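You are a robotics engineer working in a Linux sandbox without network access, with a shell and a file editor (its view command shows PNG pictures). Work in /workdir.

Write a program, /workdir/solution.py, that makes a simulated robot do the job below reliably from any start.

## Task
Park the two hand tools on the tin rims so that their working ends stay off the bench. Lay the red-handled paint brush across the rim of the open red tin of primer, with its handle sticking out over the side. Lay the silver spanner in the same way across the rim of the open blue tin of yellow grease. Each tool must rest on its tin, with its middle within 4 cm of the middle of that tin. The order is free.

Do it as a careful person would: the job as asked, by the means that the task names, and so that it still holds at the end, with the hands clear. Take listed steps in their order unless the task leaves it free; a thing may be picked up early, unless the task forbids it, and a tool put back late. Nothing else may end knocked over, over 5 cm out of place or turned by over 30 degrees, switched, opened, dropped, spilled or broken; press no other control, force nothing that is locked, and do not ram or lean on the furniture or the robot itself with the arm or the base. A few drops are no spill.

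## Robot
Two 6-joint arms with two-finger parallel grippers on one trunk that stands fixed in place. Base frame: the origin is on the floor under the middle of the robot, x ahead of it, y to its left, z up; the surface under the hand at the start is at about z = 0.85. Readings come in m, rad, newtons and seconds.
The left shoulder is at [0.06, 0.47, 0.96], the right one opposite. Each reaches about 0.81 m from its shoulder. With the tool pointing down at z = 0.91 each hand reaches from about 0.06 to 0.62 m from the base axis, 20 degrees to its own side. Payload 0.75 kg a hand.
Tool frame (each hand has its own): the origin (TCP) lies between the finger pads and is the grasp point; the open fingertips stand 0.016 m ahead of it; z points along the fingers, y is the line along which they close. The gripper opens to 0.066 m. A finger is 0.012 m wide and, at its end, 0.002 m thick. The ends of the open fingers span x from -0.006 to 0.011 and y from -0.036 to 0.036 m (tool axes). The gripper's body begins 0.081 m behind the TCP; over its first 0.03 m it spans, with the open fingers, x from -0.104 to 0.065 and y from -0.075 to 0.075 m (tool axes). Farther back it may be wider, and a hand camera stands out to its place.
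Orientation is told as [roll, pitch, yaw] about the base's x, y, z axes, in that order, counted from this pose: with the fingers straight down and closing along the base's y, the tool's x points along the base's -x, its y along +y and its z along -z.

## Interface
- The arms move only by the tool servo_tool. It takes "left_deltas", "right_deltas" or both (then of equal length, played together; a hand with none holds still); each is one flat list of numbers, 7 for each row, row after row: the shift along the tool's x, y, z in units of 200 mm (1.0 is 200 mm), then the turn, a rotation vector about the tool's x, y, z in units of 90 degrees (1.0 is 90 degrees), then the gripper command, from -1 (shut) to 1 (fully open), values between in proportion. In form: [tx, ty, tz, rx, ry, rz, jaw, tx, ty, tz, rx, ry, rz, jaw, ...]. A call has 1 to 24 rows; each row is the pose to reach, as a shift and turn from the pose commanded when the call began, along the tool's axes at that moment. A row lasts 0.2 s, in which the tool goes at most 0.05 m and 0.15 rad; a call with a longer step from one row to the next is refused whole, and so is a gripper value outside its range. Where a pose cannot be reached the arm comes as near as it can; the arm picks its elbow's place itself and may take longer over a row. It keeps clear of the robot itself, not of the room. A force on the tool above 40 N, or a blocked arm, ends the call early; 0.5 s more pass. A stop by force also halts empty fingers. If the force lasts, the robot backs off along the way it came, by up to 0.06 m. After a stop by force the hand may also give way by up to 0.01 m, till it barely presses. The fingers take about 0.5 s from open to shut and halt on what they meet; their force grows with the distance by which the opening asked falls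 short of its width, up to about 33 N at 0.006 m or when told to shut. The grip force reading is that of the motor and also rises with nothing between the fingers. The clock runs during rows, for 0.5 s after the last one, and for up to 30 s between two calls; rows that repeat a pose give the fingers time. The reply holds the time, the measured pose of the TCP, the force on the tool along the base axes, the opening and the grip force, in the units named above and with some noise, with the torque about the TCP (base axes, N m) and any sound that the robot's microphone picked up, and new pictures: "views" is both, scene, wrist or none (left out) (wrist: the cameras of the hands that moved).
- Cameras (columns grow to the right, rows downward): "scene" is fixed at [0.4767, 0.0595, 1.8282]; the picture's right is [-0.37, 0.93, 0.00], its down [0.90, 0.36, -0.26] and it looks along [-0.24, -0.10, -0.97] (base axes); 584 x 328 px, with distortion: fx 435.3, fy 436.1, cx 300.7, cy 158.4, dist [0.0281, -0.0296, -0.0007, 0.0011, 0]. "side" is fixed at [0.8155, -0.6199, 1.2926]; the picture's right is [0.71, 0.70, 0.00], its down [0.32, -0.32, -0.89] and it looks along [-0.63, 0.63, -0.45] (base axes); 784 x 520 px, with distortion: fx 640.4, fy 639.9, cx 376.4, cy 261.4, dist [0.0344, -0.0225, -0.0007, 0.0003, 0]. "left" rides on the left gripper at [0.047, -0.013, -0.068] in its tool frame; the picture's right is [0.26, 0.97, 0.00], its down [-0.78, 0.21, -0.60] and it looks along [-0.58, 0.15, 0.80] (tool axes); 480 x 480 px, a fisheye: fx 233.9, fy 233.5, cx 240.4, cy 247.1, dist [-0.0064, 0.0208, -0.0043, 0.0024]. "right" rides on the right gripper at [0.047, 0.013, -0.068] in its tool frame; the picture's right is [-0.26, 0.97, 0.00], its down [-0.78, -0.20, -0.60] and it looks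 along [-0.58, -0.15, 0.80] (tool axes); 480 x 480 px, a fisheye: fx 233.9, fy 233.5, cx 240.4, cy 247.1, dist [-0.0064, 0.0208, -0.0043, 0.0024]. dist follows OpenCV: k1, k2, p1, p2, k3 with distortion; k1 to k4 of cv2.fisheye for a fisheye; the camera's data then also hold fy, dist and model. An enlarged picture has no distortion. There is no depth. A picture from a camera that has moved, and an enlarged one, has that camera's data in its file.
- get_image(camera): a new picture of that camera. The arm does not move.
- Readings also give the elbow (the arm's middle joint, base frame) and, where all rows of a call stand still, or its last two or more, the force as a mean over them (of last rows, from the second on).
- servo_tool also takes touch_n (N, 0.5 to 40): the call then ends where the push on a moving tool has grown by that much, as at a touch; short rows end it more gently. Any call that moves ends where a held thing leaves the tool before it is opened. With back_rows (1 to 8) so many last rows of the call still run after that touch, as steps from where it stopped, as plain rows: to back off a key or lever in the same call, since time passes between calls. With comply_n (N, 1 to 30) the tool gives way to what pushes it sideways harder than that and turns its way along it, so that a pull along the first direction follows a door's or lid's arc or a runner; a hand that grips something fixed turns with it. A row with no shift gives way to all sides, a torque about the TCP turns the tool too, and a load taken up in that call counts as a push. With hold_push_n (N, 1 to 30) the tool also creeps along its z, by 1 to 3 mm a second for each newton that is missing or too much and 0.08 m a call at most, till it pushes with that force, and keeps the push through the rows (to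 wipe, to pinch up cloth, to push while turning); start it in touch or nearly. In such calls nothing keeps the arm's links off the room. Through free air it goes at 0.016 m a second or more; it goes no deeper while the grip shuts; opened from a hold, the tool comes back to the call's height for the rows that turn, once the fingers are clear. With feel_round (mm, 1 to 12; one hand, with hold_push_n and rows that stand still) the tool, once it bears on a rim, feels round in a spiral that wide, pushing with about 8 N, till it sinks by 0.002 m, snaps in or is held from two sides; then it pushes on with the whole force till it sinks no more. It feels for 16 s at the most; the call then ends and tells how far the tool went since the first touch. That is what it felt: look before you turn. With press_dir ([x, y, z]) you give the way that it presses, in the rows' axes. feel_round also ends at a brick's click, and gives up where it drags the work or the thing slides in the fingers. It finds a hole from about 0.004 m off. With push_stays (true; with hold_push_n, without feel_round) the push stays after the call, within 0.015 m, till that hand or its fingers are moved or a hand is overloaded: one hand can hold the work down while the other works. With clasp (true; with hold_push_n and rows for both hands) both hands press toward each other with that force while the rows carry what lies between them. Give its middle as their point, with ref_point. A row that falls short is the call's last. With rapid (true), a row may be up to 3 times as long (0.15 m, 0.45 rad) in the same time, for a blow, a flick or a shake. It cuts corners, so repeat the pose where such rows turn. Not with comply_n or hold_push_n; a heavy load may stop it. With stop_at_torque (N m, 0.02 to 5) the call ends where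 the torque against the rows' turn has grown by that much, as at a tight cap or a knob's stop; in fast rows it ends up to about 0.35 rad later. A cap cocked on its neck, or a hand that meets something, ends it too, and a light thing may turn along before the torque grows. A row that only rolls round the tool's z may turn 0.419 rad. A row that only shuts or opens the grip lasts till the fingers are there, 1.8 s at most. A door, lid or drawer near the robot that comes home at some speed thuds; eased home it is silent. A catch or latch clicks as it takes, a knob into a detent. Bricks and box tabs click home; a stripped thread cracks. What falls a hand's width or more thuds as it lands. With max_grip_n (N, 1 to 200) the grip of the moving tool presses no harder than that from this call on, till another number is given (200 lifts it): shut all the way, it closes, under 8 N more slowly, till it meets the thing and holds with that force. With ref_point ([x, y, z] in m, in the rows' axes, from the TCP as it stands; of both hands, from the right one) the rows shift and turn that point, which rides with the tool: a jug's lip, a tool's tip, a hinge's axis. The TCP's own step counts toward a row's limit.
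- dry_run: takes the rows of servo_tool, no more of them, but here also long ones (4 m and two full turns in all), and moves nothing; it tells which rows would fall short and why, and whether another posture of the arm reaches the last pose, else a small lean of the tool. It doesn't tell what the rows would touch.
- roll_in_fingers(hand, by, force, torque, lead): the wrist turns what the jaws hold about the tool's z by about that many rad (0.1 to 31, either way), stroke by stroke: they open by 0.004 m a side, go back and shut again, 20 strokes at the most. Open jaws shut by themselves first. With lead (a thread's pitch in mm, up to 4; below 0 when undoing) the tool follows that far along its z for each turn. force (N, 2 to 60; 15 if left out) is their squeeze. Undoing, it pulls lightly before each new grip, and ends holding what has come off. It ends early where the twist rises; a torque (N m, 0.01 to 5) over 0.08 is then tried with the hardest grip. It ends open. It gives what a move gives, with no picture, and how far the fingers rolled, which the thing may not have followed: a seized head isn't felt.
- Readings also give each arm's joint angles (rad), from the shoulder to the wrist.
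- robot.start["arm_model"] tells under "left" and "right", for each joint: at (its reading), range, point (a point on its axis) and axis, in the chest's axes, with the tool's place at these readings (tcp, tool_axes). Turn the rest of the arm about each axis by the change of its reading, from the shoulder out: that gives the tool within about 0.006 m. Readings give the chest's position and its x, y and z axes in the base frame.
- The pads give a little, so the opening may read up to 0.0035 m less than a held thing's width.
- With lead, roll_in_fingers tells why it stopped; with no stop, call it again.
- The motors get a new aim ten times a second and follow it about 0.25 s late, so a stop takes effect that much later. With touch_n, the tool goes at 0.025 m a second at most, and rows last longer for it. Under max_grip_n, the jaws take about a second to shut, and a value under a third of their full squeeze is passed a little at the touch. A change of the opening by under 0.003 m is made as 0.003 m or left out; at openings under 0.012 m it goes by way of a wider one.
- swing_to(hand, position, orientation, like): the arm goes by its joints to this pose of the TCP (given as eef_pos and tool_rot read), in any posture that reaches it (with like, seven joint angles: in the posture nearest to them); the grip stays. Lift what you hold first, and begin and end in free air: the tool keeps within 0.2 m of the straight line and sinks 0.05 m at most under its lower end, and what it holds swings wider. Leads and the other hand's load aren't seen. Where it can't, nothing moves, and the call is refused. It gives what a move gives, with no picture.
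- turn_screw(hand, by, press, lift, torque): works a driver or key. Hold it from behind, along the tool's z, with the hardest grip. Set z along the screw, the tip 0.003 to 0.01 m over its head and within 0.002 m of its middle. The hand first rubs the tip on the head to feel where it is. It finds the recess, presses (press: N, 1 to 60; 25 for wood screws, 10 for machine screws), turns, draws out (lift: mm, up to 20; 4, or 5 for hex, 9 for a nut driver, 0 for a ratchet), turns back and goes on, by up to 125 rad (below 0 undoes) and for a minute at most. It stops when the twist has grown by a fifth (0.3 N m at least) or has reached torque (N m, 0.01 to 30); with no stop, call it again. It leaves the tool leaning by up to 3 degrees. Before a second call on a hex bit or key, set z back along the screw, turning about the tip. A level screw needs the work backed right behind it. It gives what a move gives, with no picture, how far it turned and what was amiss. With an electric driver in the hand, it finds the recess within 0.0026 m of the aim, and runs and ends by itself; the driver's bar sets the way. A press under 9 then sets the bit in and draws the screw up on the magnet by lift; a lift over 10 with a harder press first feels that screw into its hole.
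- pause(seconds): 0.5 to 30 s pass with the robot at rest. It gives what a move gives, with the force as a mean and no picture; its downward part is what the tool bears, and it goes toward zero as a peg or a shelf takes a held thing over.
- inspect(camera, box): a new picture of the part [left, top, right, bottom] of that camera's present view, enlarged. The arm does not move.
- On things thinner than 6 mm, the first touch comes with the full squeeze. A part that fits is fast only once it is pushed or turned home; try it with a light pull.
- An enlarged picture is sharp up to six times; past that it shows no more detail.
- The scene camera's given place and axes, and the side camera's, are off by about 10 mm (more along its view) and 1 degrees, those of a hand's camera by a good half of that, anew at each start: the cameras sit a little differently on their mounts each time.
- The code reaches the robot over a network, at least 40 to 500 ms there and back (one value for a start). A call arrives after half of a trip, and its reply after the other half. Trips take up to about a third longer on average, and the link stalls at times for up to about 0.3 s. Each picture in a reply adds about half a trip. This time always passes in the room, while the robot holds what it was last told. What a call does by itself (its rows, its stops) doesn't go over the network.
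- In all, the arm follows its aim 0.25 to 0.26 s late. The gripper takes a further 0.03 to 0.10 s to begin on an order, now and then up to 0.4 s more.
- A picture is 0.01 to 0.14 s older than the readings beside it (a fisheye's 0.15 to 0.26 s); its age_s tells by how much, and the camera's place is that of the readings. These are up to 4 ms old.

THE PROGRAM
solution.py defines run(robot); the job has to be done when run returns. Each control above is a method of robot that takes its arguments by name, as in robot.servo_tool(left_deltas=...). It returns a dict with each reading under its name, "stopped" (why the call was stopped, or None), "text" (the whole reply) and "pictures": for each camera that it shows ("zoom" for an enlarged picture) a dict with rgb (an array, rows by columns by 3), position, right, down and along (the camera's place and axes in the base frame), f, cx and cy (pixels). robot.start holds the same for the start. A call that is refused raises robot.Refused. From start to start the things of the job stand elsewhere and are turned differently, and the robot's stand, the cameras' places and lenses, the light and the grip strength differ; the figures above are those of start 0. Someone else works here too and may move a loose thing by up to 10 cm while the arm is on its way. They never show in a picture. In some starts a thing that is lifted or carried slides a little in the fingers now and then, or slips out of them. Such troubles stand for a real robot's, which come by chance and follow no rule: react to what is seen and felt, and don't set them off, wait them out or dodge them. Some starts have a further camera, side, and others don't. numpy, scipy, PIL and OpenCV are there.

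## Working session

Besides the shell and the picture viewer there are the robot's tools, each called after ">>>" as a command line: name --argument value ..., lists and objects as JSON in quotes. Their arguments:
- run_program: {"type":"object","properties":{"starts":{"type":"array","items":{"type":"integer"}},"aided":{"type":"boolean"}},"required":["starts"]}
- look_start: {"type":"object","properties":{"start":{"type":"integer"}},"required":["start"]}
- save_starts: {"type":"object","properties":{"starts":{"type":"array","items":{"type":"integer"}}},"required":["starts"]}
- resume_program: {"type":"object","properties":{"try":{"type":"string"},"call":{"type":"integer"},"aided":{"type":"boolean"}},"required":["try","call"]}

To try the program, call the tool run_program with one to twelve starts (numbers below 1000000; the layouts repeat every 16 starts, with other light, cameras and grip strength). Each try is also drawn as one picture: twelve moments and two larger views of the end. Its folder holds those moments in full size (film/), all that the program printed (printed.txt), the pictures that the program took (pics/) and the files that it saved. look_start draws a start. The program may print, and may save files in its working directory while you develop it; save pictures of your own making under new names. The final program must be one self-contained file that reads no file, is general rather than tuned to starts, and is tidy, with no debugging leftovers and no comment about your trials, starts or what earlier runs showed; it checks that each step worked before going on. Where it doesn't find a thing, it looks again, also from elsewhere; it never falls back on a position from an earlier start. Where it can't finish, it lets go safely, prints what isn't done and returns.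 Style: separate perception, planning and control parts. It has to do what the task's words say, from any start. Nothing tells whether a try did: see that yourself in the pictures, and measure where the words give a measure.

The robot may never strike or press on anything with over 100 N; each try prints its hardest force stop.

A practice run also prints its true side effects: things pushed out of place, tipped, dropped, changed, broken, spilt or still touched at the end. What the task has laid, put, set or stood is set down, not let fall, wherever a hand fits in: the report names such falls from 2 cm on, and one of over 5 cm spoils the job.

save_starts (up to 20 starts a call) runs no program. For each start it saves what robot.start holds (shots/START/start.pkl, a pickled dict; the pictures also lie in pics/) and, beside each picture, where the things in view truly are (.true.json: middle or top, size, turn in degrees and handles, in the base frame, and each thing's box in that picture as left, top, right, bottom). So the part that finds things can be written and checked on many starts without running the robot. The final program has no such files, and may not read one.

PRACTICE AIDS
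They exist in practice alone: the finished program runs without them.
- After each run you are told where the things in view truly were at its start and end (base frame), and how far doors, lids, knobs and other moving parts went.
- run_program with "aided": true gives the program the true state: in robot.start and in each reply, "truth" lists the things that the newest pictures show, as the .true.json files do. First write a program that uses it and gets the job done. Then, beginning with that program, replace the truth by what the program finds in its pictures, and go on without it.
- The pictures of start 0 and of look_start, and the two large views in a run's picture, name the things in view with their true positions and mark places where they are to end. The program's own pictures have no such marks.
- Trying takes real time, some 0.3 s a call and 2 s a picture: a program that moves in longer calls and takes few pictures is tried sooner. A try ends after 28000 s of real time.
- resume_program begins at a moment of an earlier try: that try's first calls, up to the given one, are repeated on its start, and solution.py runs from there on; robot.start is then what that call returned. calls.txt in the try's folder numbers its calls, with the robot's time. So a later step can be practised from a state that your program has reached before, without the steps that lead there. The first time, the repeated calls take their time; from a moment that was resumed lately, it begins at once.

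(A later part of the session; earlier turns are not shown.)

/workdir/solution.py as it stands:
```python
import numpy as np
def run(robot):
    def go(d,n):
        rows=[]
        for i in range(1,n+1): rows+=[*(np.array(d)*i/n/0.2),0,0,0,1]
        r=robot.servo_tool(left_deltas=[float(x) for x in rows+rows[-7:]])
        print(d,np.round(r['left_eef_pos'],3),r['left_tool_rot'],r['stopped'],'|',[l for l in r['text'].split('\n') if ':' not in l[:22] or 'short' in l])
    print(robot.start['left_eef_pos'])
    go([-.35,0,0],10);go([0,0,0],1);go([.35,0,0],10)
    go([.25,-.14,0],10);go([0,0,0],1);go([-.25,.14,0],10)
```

```bash
cd /workdir && grep -vE 'loc |ase tin|spanner' runs/007_start14/dbg.txt | sed -n '8,75p' | cut -c1-150
```

```text
-- line_up
    plan_grasp left x-30 open43 flip180 pitch0 roll0 0.1s
 #5 t22 r n7 cmd [ 300. -420. 1120.] [0 0 0] lag [ 3.1 -0.9 -0.8] F [13  4  9] w66.0 g0  
 #6 t24 l n7 cmd [363.6 231.2 976.2] [28  0  0] lag [0.1 0.3 5.9] F [ 1 -2  7] w66.0 g0  
    calibrate_mount [-1.6 -2.   2.3] 0.7s
   007_left fol mer tin: p [376 363 888] h0 sl1.0 s1.00 v0.71 tip@[ -11.9 -131.7   76.5] | true [370 366 870] y-90 t0 
   007_left fol t brush: p [337 221 861] h-152 sl-0.7 s0.95 v0.92 tip@[-30.    4.4 112.5] rel-0 | true [330 222 858] y-151 t0 
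    plan_grasp left x-30 open43 flip180 pitch0 roll0 0.0s
-- reach_down
 #8 t26 l n3 cmd [363.6 231.2 976.2] [28  0  0] lag [0.1 0.7 4.7] F [-2  1  4] w42.9 g0  
 #9 t28 l n3 cmd [364.2 235.8 939.2] [28  0  0] lag [ 1.4 -0.6  6.1] F [ 1 -1  7] w42.9 g0  
   010_left fol mer tin: p [375 363 888] h-0 sl1.0 s1.00 v0.41 tip@[  -9.1 -128.4   40. ] | true [370 366 870] y-90 t0 
   010_left fol t brush: p [336 222 860] h-152 sl-1.2 s0.98 v0.86 tip@[-33.6   1.6  77. ] rel1 | true [330 222 858] y-151 t0 
 #11 t29 l n3 cmd [361.8 236.6 902.2] [28  0  0] lag [ 2.4 -0.5  6.2] F [ 1 -2  7] w42.9 g0  
   012_left fol mer tin: p [374 364 888] h-1 sl1.1 s1.00 v0.27 tip@[  -8.8 -127.8    4.3] | true [370 366 870] y-90 t0 
   012_left fol t brush: p [350 261 859] h-153 sl-1.2 s0.82 v0.87 tip@[-1.7 27.1 42.7] rel1 | true [345 261 858] y-152 t0 
>>> Setback: the paint brush has moved.
 #13 t33 l n3 cmd [361.8 236.6 902.2] [28  0  0] lag [ 2.  -0.2  5.5] F [ 2 -2  1] w53.1 g0  
 #14 t35 l n6 cmd [361.8 236.6 973.5] [28  0  0] lag [ -0.7   1.9 -11.1] F [ 1  0 -9] w53.1 g0  
 #15 t36 l n3 cmd [361.8 236.6 990.1] [28  0  0] lag [ -0.3   1.5 -11.3] F [ 1  0 -9] w53.1 g0  
 #16 t38 l n3 cmd [361.8 236.6 990.1] [28  0  0] lag [-0.2  1.3 -9.9] F [ 5 -3 -6] w66.0 g0  
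-- survey
 #17 t40 l n6 cmd [ 300.  240. 1150.] [  0 -15   0] lag [  0.2  -2.5 -10. ] F [ 1 -3 -7] w66.0 g0  
 #18 t42 r n7 cmd [ 300. -240. 1150.] [  0 -15   0] lag [-3.8 -4.8  2.7] F [ -7 -10 -11] w66.0 g0  
    calibrate_mount [-2.3 -0.9  1.1] 0.6s
-- line_up
    plan_grasp right x3 open35 flip180 pitch-12 roll0 0.1s
 #21 t56 l n7 cmd [ 300.  420. 1120.] [0 0 0] lag [ 2.  -1.6 -1. ] F [11 -3  7] w66.0 g0  
 #22 t58 r n9 cmd [ 342.8 -190.7  965.9] [ 55 -12   0] lag [0.6 0.4 8.9] F [2 2 7] w66.0 g0  
    plan_grasp right x3 open35 flip180 pitch-12 roll0 0.1s
-- reach_down
 #24 t60 r n3 cmd [ 342.8 -190.7  965.9] [ 55 -12   0] lag [ 0.7 -0.1  7.4] F [1 3 7] w35.0 g0  
 #25 t61 r n3 cmd [ 332.8 -179.6  929.1] [ 57 -12   0] lag [2.8 1.  9.9] F [4 1 9] w35.0 g0  
 #27 t63 r n3 cmd [ 329.1 -178.4  890.9] [ 57 -12   0] lag [2.9 1.3 9.2] F [4 2 8] w35.0 g0  
 #29 t64 r n2 cmd [ 327.9 -176.4  878.4] [ 58 -12   0] lag [3.9 1.8 9. ] F [3 2 7] w35.0 g0  
 #31 t66 r n3 cmd [ 326.6 -176.1  863.3] [ 58 -12   0] lag [3.4 2.2 9.3] F [3 2 7] w35.0 g0  
-- feel_down
 #32 t67 r n2 cmd [ 326.6 -176.1  861.3] [ 58 -12   0] lag [3.7 2.4 9.4] F [2 2 7] w35.0 g0  
 #33 t68 r n2 cmd [ 326.6 -176.1  859.3] [ 58 -12   0] lag [3.5 2.4 9.5] F [3 2 7] w35.0 g0  
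 #34 t69 r n2 cmd [ 326.6 -176.1  857.3] [ 58 -12   0] lag [3.5 2.7 9.6] F [3 2 7] w35.0 g0  
 #35 t70 r n2 cmd [ 326.6 -176.1  855.3] [ 58 -12   0] lag [ 3.7  2.6 10.8] F [ 2  0 16] w35.0 g0  
 #36 t71 r n2 cmd [ 326.6 -176.1  853.3] [ 58 -12   0] lag [ 3.8  2.6 12.8] F [ 3  1 20] w35.0 g0  
 #37 t72 r n2 cmd [ 326.6 -176.1  864.1] [ 58 -12   0] lag [3.  2.2 2.3] F [ 3  2 -1] w35.3 g1  
-- take
 #39 t74 r n3 cmd [ 326.6 -176.1  864.1] [ 58 -12   0] lag [2.5 1.9 2.1] F [7 5 3] w13.5 g25  
-- bring_over_tin
 #41 t77 r n7 cmd [ 326.6 -176.1  940.8] [ 58 -12   0] lag [ -3.2  -2.5 -11.9] F [  0   0 -12] w13.5 g25  
 #42 t78 r n2 cmd [ 326.6 -176.1  954.5] [ 58 -12   0] lag [ -3.   -2.3 -11.6] F [ -1   0 -13] w13.5 g25  
 #44 t82 r n13 cmd [320.7  48.  943.4] [60 -9 -1] lag [ 0.2 -1.7  3.2] F [-14 -30  -8] w13.5 g25  
-- lower_onto_tin
 #46 t83 r n3 cmd [302.8  62.7 927.4] [ 60 -10  -1] lag [2.  0.4 8.6] F [3 5 6] w13.5 g25  
 #48 t84 r n2 cmd [299.5  61.4 917.1] [ 60 -10  -2] lag [ 1.7  0.  -0.2] F [ 6 14  4] w13.5 g25  
-- feel_down
 #50 t86 r n2 cmd [299.5  61.4 915.1] [ 60 -10  -2] lag [ 1.6 -0.1  0.3] F [5 8 3] w13.5 g25  
 #51 t87 r n2 cmd [299.5  61.4 913.1] [ 60 -10  -2] lag [ 1.4 -0.2 -1.2] F [ 7 15  4] w13.5 g25  
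 #52 t88 r n2 cmd [299.5  61.4 911.1] [ 60 -10  -2] lag [ 1.  -0.9 -1.7] F [3 7 2] w13.5 g24  
 #53 t89 r n2 cmd [299.5  61.4 909.1] [ 60 -10  -2] lag [ 1.2 -0.4 -0.1] F [ 7 13  5] w13.5 g24  
 #54 t90 r n2 cmd [299.5  61.4 907.1] [ 60 -10  -2] lag [1.4 0.2 1.8] F [ 5 12  5] w13.5 g25  
 #55 t91 r n2 cmd [299.5  61.4 907.1] [ 60 -10  -2] lag [1.3 0.1 1.4] F [ 5 10  4] w13.5 g26  
-- -> True
-- release
 #57 t93 r n3 cmd [299.5  61.4 907.1] [ 60 -10  -2] lag [1.2 0.1 0.8] F [4 6 2] w37.3 g0  
 #58 t95 r n6 cmd [299.5  61.4 980.1] [ 60 -10  -2] lag [ 0.1 -1.7 -7.2] F [ -9 -20 -10] w37.3 g0  
 #59 t96 r n2 cmd [299.5  61.4 988.1] [ 60 -10  -2] lag [ 0.3 -1.6 -1.2] F [-12 -28 -11] w37.3 g0  
 #60 t98 r n3 cmd [299.5  61.4 988.1] [ 60 -10  -2] lag [ 0.4 -1.9 -0.7] F [ -8 -21  -8] w66.0 g0  
-- survey
 #61 t100 l n7 cmd [ 300.  240. 1150.] [  0 -15   0] lag [-4.3  3.   0.5] F [ -7   9 -10] w66.0 g0  
 #62 t103 r n11 cmd [ 300. -240. 1150.] [  0 -15   0] lag [-0.2  3.3 -2.4] F [ 8 12  6] w66.0 g0  
```

```bash
cd /workdir && ls && wc -l src/*.py && cat build.sh && cat src/a_head.py
```

```text
build.sh
dev
pics
runs
shots
solution.py
src
src_v1
start0
   70 src/a_head.py
  350 src/b_perception.py
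  236 src/c_planning.py
  370 src/d_control.py
   75 src/z_debug.py
 1101 total
#!/bin/sh
cd /workdir
cat src/a_head.py src/b_perception.py src/c_planning.py src/d_control.py > solution.py
[ "$1" = final ] || cat src/z_debug.py >> solution.py
python3 -c "import ast;ast.parse(open('/workdir/solution.py').read())"
"""Park the paint brush and the spanner across the rims of their tins.

Perception fits outline models of the things to the pictures, planning picks an
arm and the hand's attitude, and control steers by the hand's own camera, which
is calibrated on the fingers, and feels for the bench and the rim.
"""
from copy import copy
from dataclasses import dataclass
from itertools import product

import cv2
import numpy as np
from scipy.ndimage import map_coordinates
from scipy.optimize import least_squares
from scipy.spatial.transform import Rotation

BENCH_Z = 0.85
TIN_RADIUS = 0.0555
TIN_HEIGHT = 0.040
RIM_Z = BENCH_Z + TIN_HEIGHT
TIP_AHEAD = 0.016           # fingertips beyond the TCP
FULL_OPENING = 0.066
FINGERS_DOWN = np.diag([-1.0, 1.0, -1.0])
UP = np.array([0.0, 0.0, 1.0])


def turn(axes, angles):
    return Rotation.from_euler(axes, angles).as_matrix()


def wrap(angle):
    return (angle + np.pi) % (2 * np.pi) - np.pi


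def ramp(values, zero, one):
    return np.clip((values - zero) / (one - zero), 0.0, 1.0)


def apart(a, b):
    """Distance as seen from above."""
    return np.linalg.norm((a - b)[..., :2], axis=-1)


@dataclass
class Pose:
    """A place and an attitude in the base frame."""
    p: np.ndarray
    R: np.ndarray

    def __call__(self, points):
        return self.p + np.asarray(points) @ self.R.T

    def __matmul__(self, other):
        return Pose(self(other.p), self.R @ other.R)

    def inverse(self):
        return Pose(-self.R.T @ self.p, self.R.T)

    def shifted(self, by):
        return Pose(self.p + by, self.R)

    @property
    def heading(self):
        return np.arctan2(self.R[1, 0], self.R[0, 0])

    @property
    def slope(self):
        return np.arcsin(np.clip(self.R[2, 0], -1, 1))
```

```bash
cd /workdir && cat src/b_perception.py
```

```text
# ---------------------------------------------------------------- perception

SURE = 0.6                  # support from which a sighting is believed
GRAIN = 0.0007              # detail finer than this is not in the outline models


@dataclass
class Patch:
    """An evenly coloured part of a thing; outlines (x, y, z in mm) run anticlockwise, holes clockwise."""
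    colour: str
    weight: float
    outlines: list


class Shape:
    """What a thing looks like from above, in its own frame (x along a tool)."""

    def __init__(self, name, patches, rest_z, half_length, is_round=False):
        self.name, self.patches = name, patches
        self.rest_z, self.half_length, self.is_round = rest_z, half_length, is_round
        points, tangents, colours = [], [], []
        for patch in patches:
            for outline in patch.outlines:
                ring = np.vstack([outline, outline[:1]]) / 1000
                run = np.r_[0, np.cumsum(np.linalg.norm(np.diff(ring[:, :2], axis=0), axis=1))]
                at = np.arange(0.001, run[-1], 0.003)
                here, ahead = (np.transpose([np.interp(s, run, axis) for axis in ring.T]) for s in (at, at + 0.0005))
                points.append(here)
                tangents.append(ahead - here)
                colours += [patch.colour] * len(at)
        self.points, self.tangents = np.vstack(points), np.vstack(tangents)
        self.outward = np.cross(self.tangents, UP)
        self.colours = np.array(colours)
        self.half_width = abs(self.points[:, 1]).max()
        self.colour = patches[0].colour

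    def templates(self, heading, scale, cell):
        """For each colour, a kernel that is positive on the patch and negative round it."""
        half = int(np.ceil((self.half_length + 0.02) * scale / cell))
        spin = turn("z", heading)[:2, :2] * scale / cell / 1000
        reach = np.ones((2 * int(round(0.008 / cell)) + 1,) * 2, np.uint8)
        for patch in self.patches:
            inside = np.zeros((2 * half + 1,) * 2, np.uint8)
            cv2.fillPoly(inside, [np.int32((o[:, :2] @ spin.T + half) * 16) for o in patch.outlines], 1, shift=4)
            around = cv2.dilate(inside, reach) - inside
            yield patch.colour, np.float32(patch.weight * (inside / inside.sum() - around / around.sum()))


def arc(x, radius, start, stop, z):
    angles = np.radians(np.linspace(start, stop, 30, endpoint=False))
    return np.c_[x + radius * np.cos(angles), radius * np.sin(angles), np.full(30, z)]


def mirrored(profile):
    """The outline of a symmetric part from its (x, half width, z) points."""
    side = np.array(profile, float)
    return np.vstack([side * [1, -1, 1], side[::-1]])


def brush_shape():
    grip = [(-110, 1), (-107, 7.5), (-102, 12), (-94, 14), (-80, 15.4), (-65, 14.8), (-50, 12.3), (-35, 10.2),
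            (-28, 10.1), (-20, 11.4), (-10, 15.9), (0, 20), (9, 22.4)]
    handle = mirrored([(x, half, 0) for x, half in grip] + [(18, 23.6, 4), (18, 19.6, 6)])
    ferrule = mirrored([(18, 19.6, 6), (18, 24.3, 4), (55, 24.3, 4), (55, 20.3, 7.5)])
    bristles = mirrored([(55, 20.3, 7.5), (55, 24.7, 2), (110, 26.7, 0)])
    return Shape("paint brush", [Patch("red", 0.55, [handle]), Patch("metal", 0.25, [ferrule]),
                                 Patch("dark", 0.20, [bristles])], 0.0085, 0.110)


def spanner_shape():
    jaw = [(x, y, 3.5) for x, y in ((98.6, -7.3), (83.4, -7.1), (82, 5.5), (86.2, 8), (99.4, 12))]
    shank = np.array([(-76, -7, 2), (68, -7, 2)])
    body = np.vstack([arc(-87.7, 13.2, 32, 339, 4.5), shank, arc(85, 18, 204, 320, 3.5), jaw,
                      arc(85, 18, 45, 160, 3.5), shank[::-1] * [1, -1, 1]])
    return Shape("spanner", [Patch("metal", 1.0, [body, arc(-87.7, 8, 360, 0, 4.5)])], 0.004, 0.101)


def tin_shape(name, colour):
    """A tin is known by the inner edge of its rim; its frame lies in the rim's middle."""
    return Shape(name, [Patch(colour, 1.0, [arc(0, 52.5, 0, 360, 0)])], TIN_HEIGHT, TIN_RADIUS, True)


BRUSH, SPANNER = brush_shape(), spanner_shape()
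PRIMER, GREASE = tin_shape("primer tin", "red"), tin_shape("grease tin", "yellow")


def finger_edges(side, opening, lengths):
    """The outer and the inner silhouette edge of a finger, at these lengths from its tip (tool frame)."""
    back = np.asarray(lengths)[:, None]
    outer = [0.0057, opening / 2 + 0.004, TIP_AHEAD] + back * [0.229, 0.357, -1]
    inner = [-0.0031, opening / 2, TIP_AHEAD] + back * [-0.349, 0.093, -1]
    return outer * [1, side, 1], inner * [1, side, 1]


def camera_pose(picture):
    axes = np.array([picture["right"], picture["down"], picture["along"]]).T
    return Pose(np.array(picture["position"]), Rotation.from_matrix(axes).as_matrix())


class View:
    """A hand camera's picture with its lens model and soft maps of the colours that matter (NaN where hidden)."""

    def __init__(self, picture, hand=None, opening=FULL_OPENING, mount_error=np.zeros(3)):
        self.lens = picture
        self.rgb = cv2.GaussianBlur(np.float32(picture["rgb"]), (0, 0), 0.6)
        self.camera = camera_pose(picture)
        self.hand = hand
        self.seen = np.ones(self.rgb.shape[:2], np.uint8)
        if hand is not None:
            self.camera = self.camera.shifted(hand.R @ mount_error)
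            self._hide_fingers(opening)
        self.maps = {name: np.where(self.seen > 0, image, np.nan) for name, image in self._colour_maps().items()}

    def project(self, points):
        lens, k = self.lens, self.lens["dist"]
        x, y, z = np.moveaxis((points - self.camera.p) @ self.camera.R, -1, 0)
        r = np.hypot(x, y) + 1e-12
        a = np.minimum(np.arctan2(r, z), 1.7)
        gain = a * (1 + k[0] * a**2 + k[1] * a**4 + k[2] * a**6 + k[3] * a**8) / r
        return np.stack([lens["cx"] + lens["f"] * gain * x, lens["cy"] + lens["fy"] * gain * y], -1)

    def _hide_fingers(self, opening):
        rows, cols = np.indices(self.seen.shape)
        self.seen[np.hypot(cols - self.lens["cx"], rows - self.lens["cy"]) > 1.12 * self.lens["f"]] = 0
        for side in (-1, 1):
            outer, inner = finger_edges(side, opening, np.linspace(0, 0.085, 18))
            flank = np.linspace(outer[-1], inner[-1] + [0, side * 0.08, 0], 8)
            outline = np.int32(self.project(self.hand(np.vstack([outer, flank, inner[::-1]]))))
            cv2.fillPoly(self.seen, [outline], 0)
            cv2.polylines(self.seen, [outline], True, 0, 5)

    def without(self, shape, pose, colour):
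        """The same view with one colour left out where this thing is."""
        covered = np.zeros_like(self.seen)
        for patch, drop in product(shape.patches, (0, shape.rest_z / 2, shape.rest_z)):
            own = shape.colours == patch.colour
            outline = pose(shape.points[own] + shape.outward[own] * 6 - drop * UP)
            cv2.fillPoly(covered, [np.int32(self.project(outline))], 1)
        other = copy(self)
        other.maps = {**self.maps, colour: np.where(covered > 0, np.nan, self.maps[colour])}
        return other

    def _colour_maps(self):
        """Colours are judged against the green of the bench, which takes out light and cast."""
        r, g, b = np.moveaxis(self.rgb, -1, 0)
        value = self.rgb.max(2)
        redness, yellowness = (r - g) / (r + g + 20), (g - b) / (g + b + 20)
        bench = np.float32((redness < -0.07) & (abs(yellowness - 0.07) < 0.08) & (value > 70) & (self.seen > 0))
        size = self.seen.shape[::-1]

        def of_bench(channel, default):
            usual = np.median(channel[bench > 0]) if bench.sum() > 200 else default
            total, share = (cv2.resize(cv2.GaussianBlur(cv2.resize(m, (60, 60), interpolation=cv2.INTER_AREA),
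                                                        (0, 0), 3), size) for m in (channel * bench, bench))
            return (total + 0.05 * usual) / (share + 0.05)

        green = np.maximum(redness / of_bench(redness, -0.2), 0)
        light = value / of_bench(value, 150)
        plain = ramp(green, 0.7, 0.2)
        hue = (g - b) / np.maximum(r - b, 10)
        return {
            "red": ramp(redness, 0.03, 0.22) * ramp(hue, 0.55, 0.42),
            "yellow": ramp(yellowness, 0.07, 0.25) * ramp(redness, -0.04, 0.02) * ramp(hue, 0.35, 0.48),
            "metal": plain * ramp(redness, 0.12, 0.05) * ramp(abs(yellowness), 0.16, 0.07) * ramp(light, 0.4, 0.7),
            "dark": ramp(light, 0.75, 0.45) * ramp(abs(redness - 0.05), 0.25, 0.15),
            "clutter": np.maximum(plain * ramp(light, 0.4, 0.7), ramp(yellowness, -0.05, -0.15)),
        }

    def sample(self, image, pixels):
        return map_coordinates(image, [pixels[..., 1], pixels[..., 0]], order=1, output=np.float32, cval=np.nan)

    def normals(self, points, tangents, outward):
        """Pixels of outline points, and the outline's outward normals in the picture."""
        pixels = self.project(points)
        along = self.project(points + tangents) - pixels
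        normals = np.c_[-along[:, 1], along[:, 0]] / (np.linalg.norm(along, axis=1)[:, None] + 1e-9)
        return pixels, normals * np.sign(((self.project(points + outward) - pixels) * normals).sum(1))[:, None]

    def find_edges(self, image, pixels, normals, reach):
        """How far along each normal the map falls most steeply, and by how much."""
        steps = np.arange(-reach - 2, reach + 2.01, 0.5)
        line = pixels[:, None] + steps[:, None] * normals[:, None]
        profile = self.sample(image, line)
        fall = np.nan_to_num(profile[:, :-8] - profile[:, 8:] + profile[:, 2:-6] - profile[:, 6:-2]) / 2
        steps = steps[4:-4]
        best = (fall * (1 - 0.4 * (steps / reach) ** 2)).argmax(1)
        peak = np.maximum(fall, 0) ** 2 * (abs(steps - steps[best][:, None]) <= 2) + 1e-9
        return (peak * steps).sum(1) / peak.sum(1), np.maximum(fall[np.arange(len(best)), best], 0)


@dataclass
class Sighting:
    pose: Pose
    support: float          # share of the outline in view that the picture bears out
    in_view: float          # share of the outline in view


def calibrate_mount(picture, hand, opening):
    """How far the hand's camera sits from its told place (tool frame), or None; found from the fingers."""
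    view = View(picture)
    dark = ramp(view.rgb.max(2), 130, 50)
    points, tangents, outward = [], [], []
    for side in (-1, 1):
        outer, inner = finger_edges(side, opening, np.linspace(0.001, 0.03, 16))
        tip = [0, side * opening / 2, TIP_AHEAD] + np.linspace(-0.002, 0.0045, 8)[:, None] * [1, 0, 0]
        for edge, out in ((outer, [1, side, 0]), (inner, [-1, -side, 0]), (tip, [0, -side, 1])):
            points.append(edge)
            tangents.append(np.tile(edge[1] - edge[0], (len(edge), 1)))
            outward.append(np.tile(out, (len(edge), 1)) * 1e-3)
    points, tangents, outward = np.vstack(points), np.vstack(tangents) @ hand.R.T, np.vstack(outward) @ hand.R.T

    def outline(error):
        return view.normals(hand(points - error), tangents, outward)

    def contrast(error):
        pixels, normals = outline(error)
        return np.nan_to_num(view.sample(dark, pixels - 4 * normals) - view.sample(dark, pixels + 4 * normals)).mean()

    across = np.arange(-0.016, 0.0161, 0.002)
    error = np.array(max(product(across, across, np.arange(-0.027, 0.028, 0.003)), key=contrast))
    for reach in (6, 4, 2):
        pixels, normals = outline(error)
        offset, strength = view.find_edges(dark, pixels, normals, reach)
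        error += least_squares(lambda e: strength * (((outline(error + e)[0] - pixels) * normals).sum(1) - offset),
                               np.zeros(3), loss="soft_l1", x_scale=0.001).x
    return error if np.mean((strength > 0.3) & (abs(offset) < 1.5)) > 0.6 else None


def measure_outline(view, shape, pose, reach):
    """Where the picture's edges lie beside an outline, counted in pixels or, where that is more, in GRAIN."""
    points = pose(shape.points)
    pixels, normals = view.normals(points, shape.tangents @ pose.R.T, shape.outward @ pose.R.T)
    grain = np.maximum(1.0, GRAIN * view.lens["f"] / np.linalg.norm(points - view.camera.p, axis=1))[:, None]
    offset, strength, in_view = np.zeros((3, len(pixels)))
    for patch in shape.patches:
        own = shape.colours == patch.colour
        offset[own], strength[own] = view.find_edges(view.maps[patch.colour], pixels[own],
                                                     (normals * grain)[own], reach)
        in_view[own] = np.isfinite(view.sample(view.maps[patch.colour], pixels[own]))
    return pixels, normals / grain, offset, strength, in_view > 0


def fit_outline(view, shape, pose, expected, height_slack=0.015):
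    """Refine a pose on the picture's edges; height and tilt are drawn towards the expected pose."""
    grain = max(GRAIN, np.linalg.norm(pose.p - view.camera.p) / view.lens["f"])
    for distance in (0.012, 0.008, 0.005, 0.003, 0.002, 0.002):
        reach = max(2.0, round(distance / grain))
        pixels, normals, offset, strength, in_view = measure_outline(view, shape, pose, reach)
        weight = ramp(strength, 0.1, 0.5) * np.where(shape.colours == "dark", 0.25, 0.5)
        spread = max(1.0, reach / 3)

        def moved(x, pose=pose):
            return Pose(pose.p + x[:3], Rotation.from_rotvec(x[3:6]).as_matrix() @ pose.R)

        def residuals(x):
            new = moved(x)
            miss = (((view.project(new(shape.points)) - pixels) * normals).sum(1) + x[6] - offset) / spread
            lean = new.R.T @ expected.R[:, 2]
            return np.r_[weight * miss / (1 + miss**2) ** 0.375, lean[:2] / 0.06,
                         (new.p[2] - expected.p[2]) / height_slack, x[:3] / 0.05, x[5] / 0.3,
                         x[6] / (0.01 if shape.is_round else 0.5)]

        pose = moved(least_squares(residuals, np.zeros(7), x_scale=[0.002] * 3 + [0.02] * 3 + [1], max_nfev=12).x)
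    agrees = (strength > 0.25) & (abs(offset) < max(1.3, 0.0012 / grain)) & in_view
    return Sighting(pose, agrees.sum() / max(in_view.sum(), 1), in_view.mean())


def match_templates(view, shape, z, low, high, count=4):
    """Likely level poses at height z within the rectangle low..high, from a view laid flat."""
    cell = 0.003
    margin = shape.half_length + 0.02
    xs, ys = (np.arange(a - margin, b + margin, cell) for a, b in zip(low, high))
    grid = np.stack([*np.meshgrid(xs, ys), np.full((len(ys), len(xs)), z)], -1)
    pixels = np.float32(view.project(grid))
    flat = {patch.colour: cv2.remap(np.float32(np.nan_to_num(view.maps[patch.colour])), pixels, None, cv2.INTER_LINEAR)
            for patch in shape.patches}
    headings = [0.0] if shape.is_round else np.radians(np.arange(0, 360, 6))
    choices = list(product(headings, (0.9, 1.0, 1.1, 1.2)))
    best, chosen = np.full(grid.shape[:2], -1.0), np.zeros(grid.shape[:2], int)
    for index, (heading, scale) in enumerate(choices):
        score = sum(cv2.filter2D(flat[colour], -1, kernel, borderType=cv2.BORDER_CONSTANT)
                    for colour, kernel in shape.templates(heading, scale, cell))
        chosen[score > best] = index
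        best = np.maximum(best, score)
    best[((grid[..., :2] < low) | (grid[..., :2] > high)).any(-1)] = -1
    for _ in range(count):
        peak = np.unravel_index(best.argmax(), best.shape)
        if best[peak] < 0.2:
            return
        heading, scale = choices[chosen[peak]]
        place = view.camera.p + (grid[peak] - view.camera.p) / scale
        for flip in ([0.0] if shape.is_round else [0.0, np.pi]):
            yield Pose(place, turn("z", heading + flip))
        best[apart(grid, grid[peak]) < 0.03] = -1


def best_of(sightings, least_in_view):
    sure = [s for s in sightings if s.in_view > least_in_view and s.support > SURE]
    return max(sure, key=lambda s: s.support * min(s.in_view, 0.8) ** 0.5, default=None)


def ways_to_rest(shape, pose, tins):
    """How a thing found about here may lie: on the bench, across a rim or leaning on one."""
    ways = [(BENCH_Z, 0.0)]
    for tin in tins:
        along, across, _ = pose.inverse()(tin.p)
        if abs(across) < TIN_RADIUS + 0.02 and abs(along) < TIN_RADIUS + 0.03:
            ways.append((tin.p[2], 0.0))
        if abs(across) < TIN_RADIUS + 0.02 and 0.03 < abs(along) < TIN_RADIUS + shape.half_length:
            ways.append((tin.p[2] - 0.012, 0.28 * np.sign(along)))
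    return [Pose(np.r_[pose.p[:2], z + shape.rest_z], pose.R @ turn("y", -slope)) for z, slope in ways]


def locate(view, shape, centre, span, tins=(), least_in_view=0.5):
    """The best sighting of a thing within span (x, y) of a place, or None."""
    starts = match_templates(view, shape, BENCH_Z + shape.rest_z, centre[:2] - span, centre[:2] + span)
    return best_of([fit_outline(view, shape, Pose(pose.p, way.R), way)
                    for pose in starts for way in ways_to_rest(shape, pose, tins)], least_in_view)


def follow(view, shape, last, least_in_view=0.25, height_slack=0.015):
    """Find a thing again close to where it was last seen, or None."""
    direct = best_of([fit_outline(view, shape, last, last, height_slack)], least_in_view)
    if direct and direct.support > 0.8:
        return direct
    starts = [Pose(pose.p, turn("z", pose.heading - last.heading) @ last.R) for pose in
              match_templates(view, shape, last.p[2], last.p[:2] - 0.05, last.p[:2] + 0.05, count=2)]
    return best_of([fit_outline(view, shape, pose, last, height_slack) for pose in [last, *starts]], least_in_view)


def view_for(shape, view, scene):
    """The view without what would be taken for this thing's edge, or hides it."""
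    for other, pose in scene.items():
        if shape.is_round and not other.is_round or (shape, other) == (BRUSH, PRIMER):
            view = view.without(other, pose, shape.colour)
    return view


def find_things(view):
    """The poses of those tins and tools that a view of the bench shows."""
    centre, span = np.array([0.40, view.camera.p[1] / 2]), np.array([0.25, 0.52])
    found = {}
    for shape in (PRIMER, GREASE, BRUSH, SPANNER):
        tins = [pose for other, pose in found.items() if other.is_round and not shape.is_round]
        seen = locate(view_for(shape, view, found), shape, centre, span, tins)
        if seen:
            found[shape] = seen.pose
    return found
```

```bash
cd /workdir && cat src/c_planning.py
```

```text
# ------------------------------------------------------------------ planning

TIP = np.array([0.001, 0.0, TIP_AHEAD])     # between the fingertips, in the tool frame
CARRY_GAP = 0.028                           # under a carried tool, above what it passes
HOVER_GAP = 0.10                            # under the fingertips at the first close look
BODY = np.array(list(product((-0.104, -0.06, -0.02, 0.02, 0.065), (-0.075, -0.025, 0.025, 0.075), [-0.081])))


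@dataclass(frozen=True)
class Job:
    tool: Shape
    tin: Shape
    holds: tuple        # places to pinch: (x along the tool, its width there, cost)


JOBS = (Job(BRUSH, PRIMER, ((-0.030, 0.021, 0.0), (-0.045, 0.024, 1.5), (0.034, 0.048, 4.0))),
        Job(SPANNER, GREASE, ((0.003, 0.013, 0.0), (0.020, 0.013, 0.7), (-0.015, 0.013, 0.7),
                              (0.036, 0.013, 2.0), (-0.032, 0.013, 2.0))))


def attitude(yaw, pitch=0.0, roll=0.0):
    return turn("xyz", [roll, pitch, yaw]) @ FINGERS_DOWN


def angles_of(R):
    """Yaw, pitch and roll of a hand's attitude."""
    return Rotation.from_matrix(R @ FINGERS_DOWN).as_euler("xyz")[::-1]


def hand_at(tip, R):
    return Pose(tip - R @ TIP, R)


class Reach:
    """The geometry of one arm, as far as choosing poses needs it."""

    def __init__(self, model, chest):
        points = np.array(model["point"]) + chest
        self.shoulder = points[1]
        self.full = np.linalg.norm(points[3] - points[1]) + np.linalg.norm(points[5] - points[3])
        self.hand_length = np.linalg.norm(model["tcp"] + chest - points[5])

    def wrist(self, hand):
        return hand([0, 0, -self.hand_length]) - self.shoulder

    def spare(self, hand):
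        """How much farther the arm could stretch."""
        return self.full - np.linalg.norm(self.wrist(hand))

    def bearing(self, hand):
        x, y, _ = self.wrist(hand)
        return np.arctan2(y, x)

    def twist(self, hand):
        """The turn of the last joint from its middle."""
        return wrap(angles_of(hand.R)[0] - self.bearing(hand))

    def nearest(self, hand, spare=0.008):
        """The pose itself, or drawn in towards the shoulder until it is in reach."""
        wrist = self.wrist(hand)
        radius = np.hypot(*wrist[:2])
        most = np.sqrt(max((self.full - spare) ** 2 - wrist[2] ** 2, 0.01))
        return hand.shifted(-max(0.0, radius - most) / radius * wrist * [1, 1, 0])

    def strain(self, hand):
        """A cost that grows towards the limits of the arm and is infinite beyond them."""
        spare, twist = self.spare(hand), abs(self.twist(hand))
        if spare < 0.012 or twist > 2.75 or np.hypot(*self.wrist(hand)[:2]) < 0.16:
            return np.inf
        return 3 * (max(0.0, 0.05 - spare) / 0.03) ** 2 + 0.1 * twist + 3 * max(0.0, twist - 2.3)


@dataclass
class Grasp:
    """How a hand takes a tool."""
    side: str
    x: float
    width: float
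    opening: float
    flip: float         # 0 or pi between the tool's heading and the hand's yaw
    pitch: float
    roll: float

    def hand(self, shape, tool, gap=0.0):
        """The hand's pose with the fingertips this far above the tool's underside."""
        return hand_at(tool([self.x, 0, -shape.rest_z]) + gap * UP,
                       attitude(tool.heading + self.flip, self.pitch, self.roll))


def axis_points(shape, pose):
    """Middles of the discs that make up a thing, as seen from above."""
    if shape.is_round:
        return pose.p[None]
    return pose(np.linspace(-1, 1, 13)[:, None] * [shape.half_length - 0.01, 0, 0])


def clearance(points, shape, pose):
    """The least room that points have beside a thing as they come down to these places."""
    middles = axis_points(shape, pose)
    depth = middles[:, 2] + (0 if shape.is_round else shape.rest_z) - points[:, None, 2]
    room = apart(points[:, None], middles) - (TIN_RADIUS if shape.is_round else shape.half_width)
    if shape.is_round:
        room = np.where(depth < 0.010, abs(room), room)
    return np.hypot(np.maximum(room, 0), np.minimum(depth, 0)).min() + min(0.0, np.where(depth > 0, room, 0).min())


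def hand_trouble(job, grasp, scene, view):
    """A cost for what stands or lies where the fingers and the gripper's body come down."""
    hand = grasp.hand(job.tool, scene[job.tool])
    points = [BODY]
    for side in (-1, 1):
        outer, inner = finger_edges(side, grasp.opening, np.linspace(0, 0.05, 6))
        points += [outer, inner, np.c_[inner[:, 0], outer[:, 1:]], np.c_[outer[:, 0], inner[:, 1:]]]
    points = hand(np.vstack(points))
    cost = sum((max(0.0, 0.009 - clearance(points, shape, pose)) / 0.005) ** 2
               for shape, pose in scene.items() if shape is not job.tool)
    if view is not None:
        out = np.linspace(grasp.width / 2 + 0.006, grasp.opening / 2 + 0.006, 4)
        spots = scene[job.tool]([[grasp.x + dx, side * y, -job.tool.rest_z]
                                 for dx, side, y in product((-0.006, 0, 0.006), (-1, 1), out)])
        cost += 8 * np.nan_to_num(view.sample(view.maps["clutter"], view.project(spots))).mean()
    return cost


def crowding(job, laid, others, reaches):
    """A cost for laying the tool where it comes near other things or the arms' bases."""
    own = axis_points(job.tool, laid)
    wanted = [(reach.shoulder[None], 0.16) for reach in reaches.values()]
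    wanted += [(axis_points(shape, pose), 0.12 if shape.is_round else 0.08) for shape, pose in others.items()]
    return sum((max(0.0, room - apart(own[:, None], points).min()) / 0.02) ** 2 for points, room in wanted)


def tilt_cost(R):
    tilt = np.arccos(np.clip(-R[2, 2], -1, 1))
    return 1.5 * tilt + 8 * tilt**2 if tilt < 0.7 else np.inf


def cost_to_lay(job, laid, in_hand, twist, reach, others, reaches):
    hand = laid.shifted(CARRY_GAP * UP) @ in_hand.inverse()
    cost = reach.strain(hand)
    if np.isfinite(cost):
        cost += 0.25 * abs(reach.twist(hand) - twist) + crowding(job, laid, others, reaches)
    return cost


def laid_pose(job, tin, heading, in_hand):
    """The tool across the rim, shifted a little so that the fingers open inside the tin."""
    hold = in_hand.inverse()(TIP)[0]
    shift = -np.sign(hold) * np.clip(abs(hold) - 0.024, 0, 0.012)
    middle = Pose(tin.p, tin.R @ turn("z", heading - tin.heading))
    return Pose(middle([shift, 0, job.tool.rest_z]), middle.R)


def best_lay(job, in_hand, twist, reach, scene, reaches):
    """The cost of the best heading to lay a held tool on its tin, and that heading."""
    others = {shape: pose for shape, pose in scene.items() if shape not in (job.tool, job.tin)}
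    return min((cost_to_lay(job, laid_pose(job, scene[job.tin], heading, in_hand), in_hand, twist, reach, others,
                            reaches), heading) for heading in np.radians(np.arange(0, 360, 10)))


def best_spot(job, in_hand, twist, reach, scene, reaches, near):
    """A free place on the bench for a held tool, as close to a given point as may be."""
    others = {shape: pose for shape, pose in scene.items() if shape is not job.tool}
    spots = [Pose(np.array([x, y, BENCH_Z + job.tool.rest_z]), turn("z", heading)) for x, y, heading in
             product((0.35, 0.38), np.arange(-0.48, 0.49, 0.02), np.radians(np.arange(0, 360, 20)))]
    return min(spots, key=lambda spot: 25 * apart(spot.p, near)
               + cost_to_lay(job, spot, in_hand, twist, reach, others, reaches))


def plan_grasp(job, scene, reaches, view=None, sides=("left", "right")):
    """The cheapest grasp, if possible one from which the same hand can go on to the tin; or None."""
    tool, options = scene[job.tool], []
    for side, (x, width, cost), play, flip, pitch, roll in product(
            sides, job.holds, (0.022, 0.013), (0.0, np.pi), np.radians([0, -12, 12, -22, 22, -32, 32]),
            np.radians([0, -9, 9])):
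        grasp = Grasp(side, x, width, min(width + play, FULL_OPENING), flip, pitch, roll)
        hand = grasp.hand(job.tool, tool, 0.04)
        cost += reaches[side].strain(hand) + (tilt_cost(hand.R) + tilt_cost(tool.R.T @ hand.R)) / 2
        cost += 15 * abs(roll) + 150 * (0.022 - play)
        if view is not None:
            cost += 0.4 * Rotation.from_matrix(view.hand.R.T @ hand.R).magnitude()
        options.append((cost, grasp, hand))
    best, chosen = np.inf, None
    for cost, grasp, hand in sorted(options, key=lambda option: option[0]):
        if cost >= best:
            break
        cost += hand_trouble(job, grasp, scene, view)
        if cost < best:
            reach, in_hand = reaches[grasp.side], grasp.hand(job.tool, tool).inverse() @ tool
            cost += min(best_lay(job, in_hand, reach.twist(hand), reach, scene, reaches)[0], 15.0)
        if cost < best:
            best, chosen = cost, grasp
    return chosen


def carry_height(job, start, goal, scene):
    """How high the underside of a tool has to be on its way from start to goal."""
    path = np.linspace(start, goal, 12)[:, None]
    passed = [2 * shape.rest_z for shape, pose in scene.items() if not shape.is_round and shape is not job.tool
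              and apart(path, axis_points(shape, pose)).min() < job.tool.half_length + 0.04]
    return RIM_Z + max(passed, default=0.0) + CARRY_GAP


def underside(shape, pose):
    return pose.p[2] - abs(pose.R[2, 0]) * shape.half_length - shape.rest_z


def is_between_fingers(shape, in_hand):
    along, across, above = in_hand.inverse()(TIP)
    return abs(along) < shape.half_length and abs(across) < 0.007 and abs(above + shape.rest_z) < 0.015


def merge_finds(finds):
    """One scene from (camera place, things found) pairs: a tool and its tin from one close view, if there is one."""
    scene = {}
    for job in JOBS:
        def merit(find):
            place, found = find
            own = [found[shape].p for shape in (job.tool, job.tin) if shape in found]
            return len(own), -sum(apart(place, point) for point in own)

        for _, found in sorted(finds, key=merit):
            scene.update({shape: found[shape] for shape in (job.tool, job.tin) if shape in found})
    return scene


def height_over_rim(job, tool, tin):
    return tin.R[:, 2] @ (tool.p - tin.p) - job.tool.rest_z


def is_parked(job, scene):
    tool, tin = scene.get(job.tool), scene.get(job.tin)
    return (tool is not None and tin is not None and apart(tool.p, tin.p) < 0.027
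            and abs(height_over_rim(job, tool, tin)) < 0.022 and abs(tool.slope) < 0.2)
```

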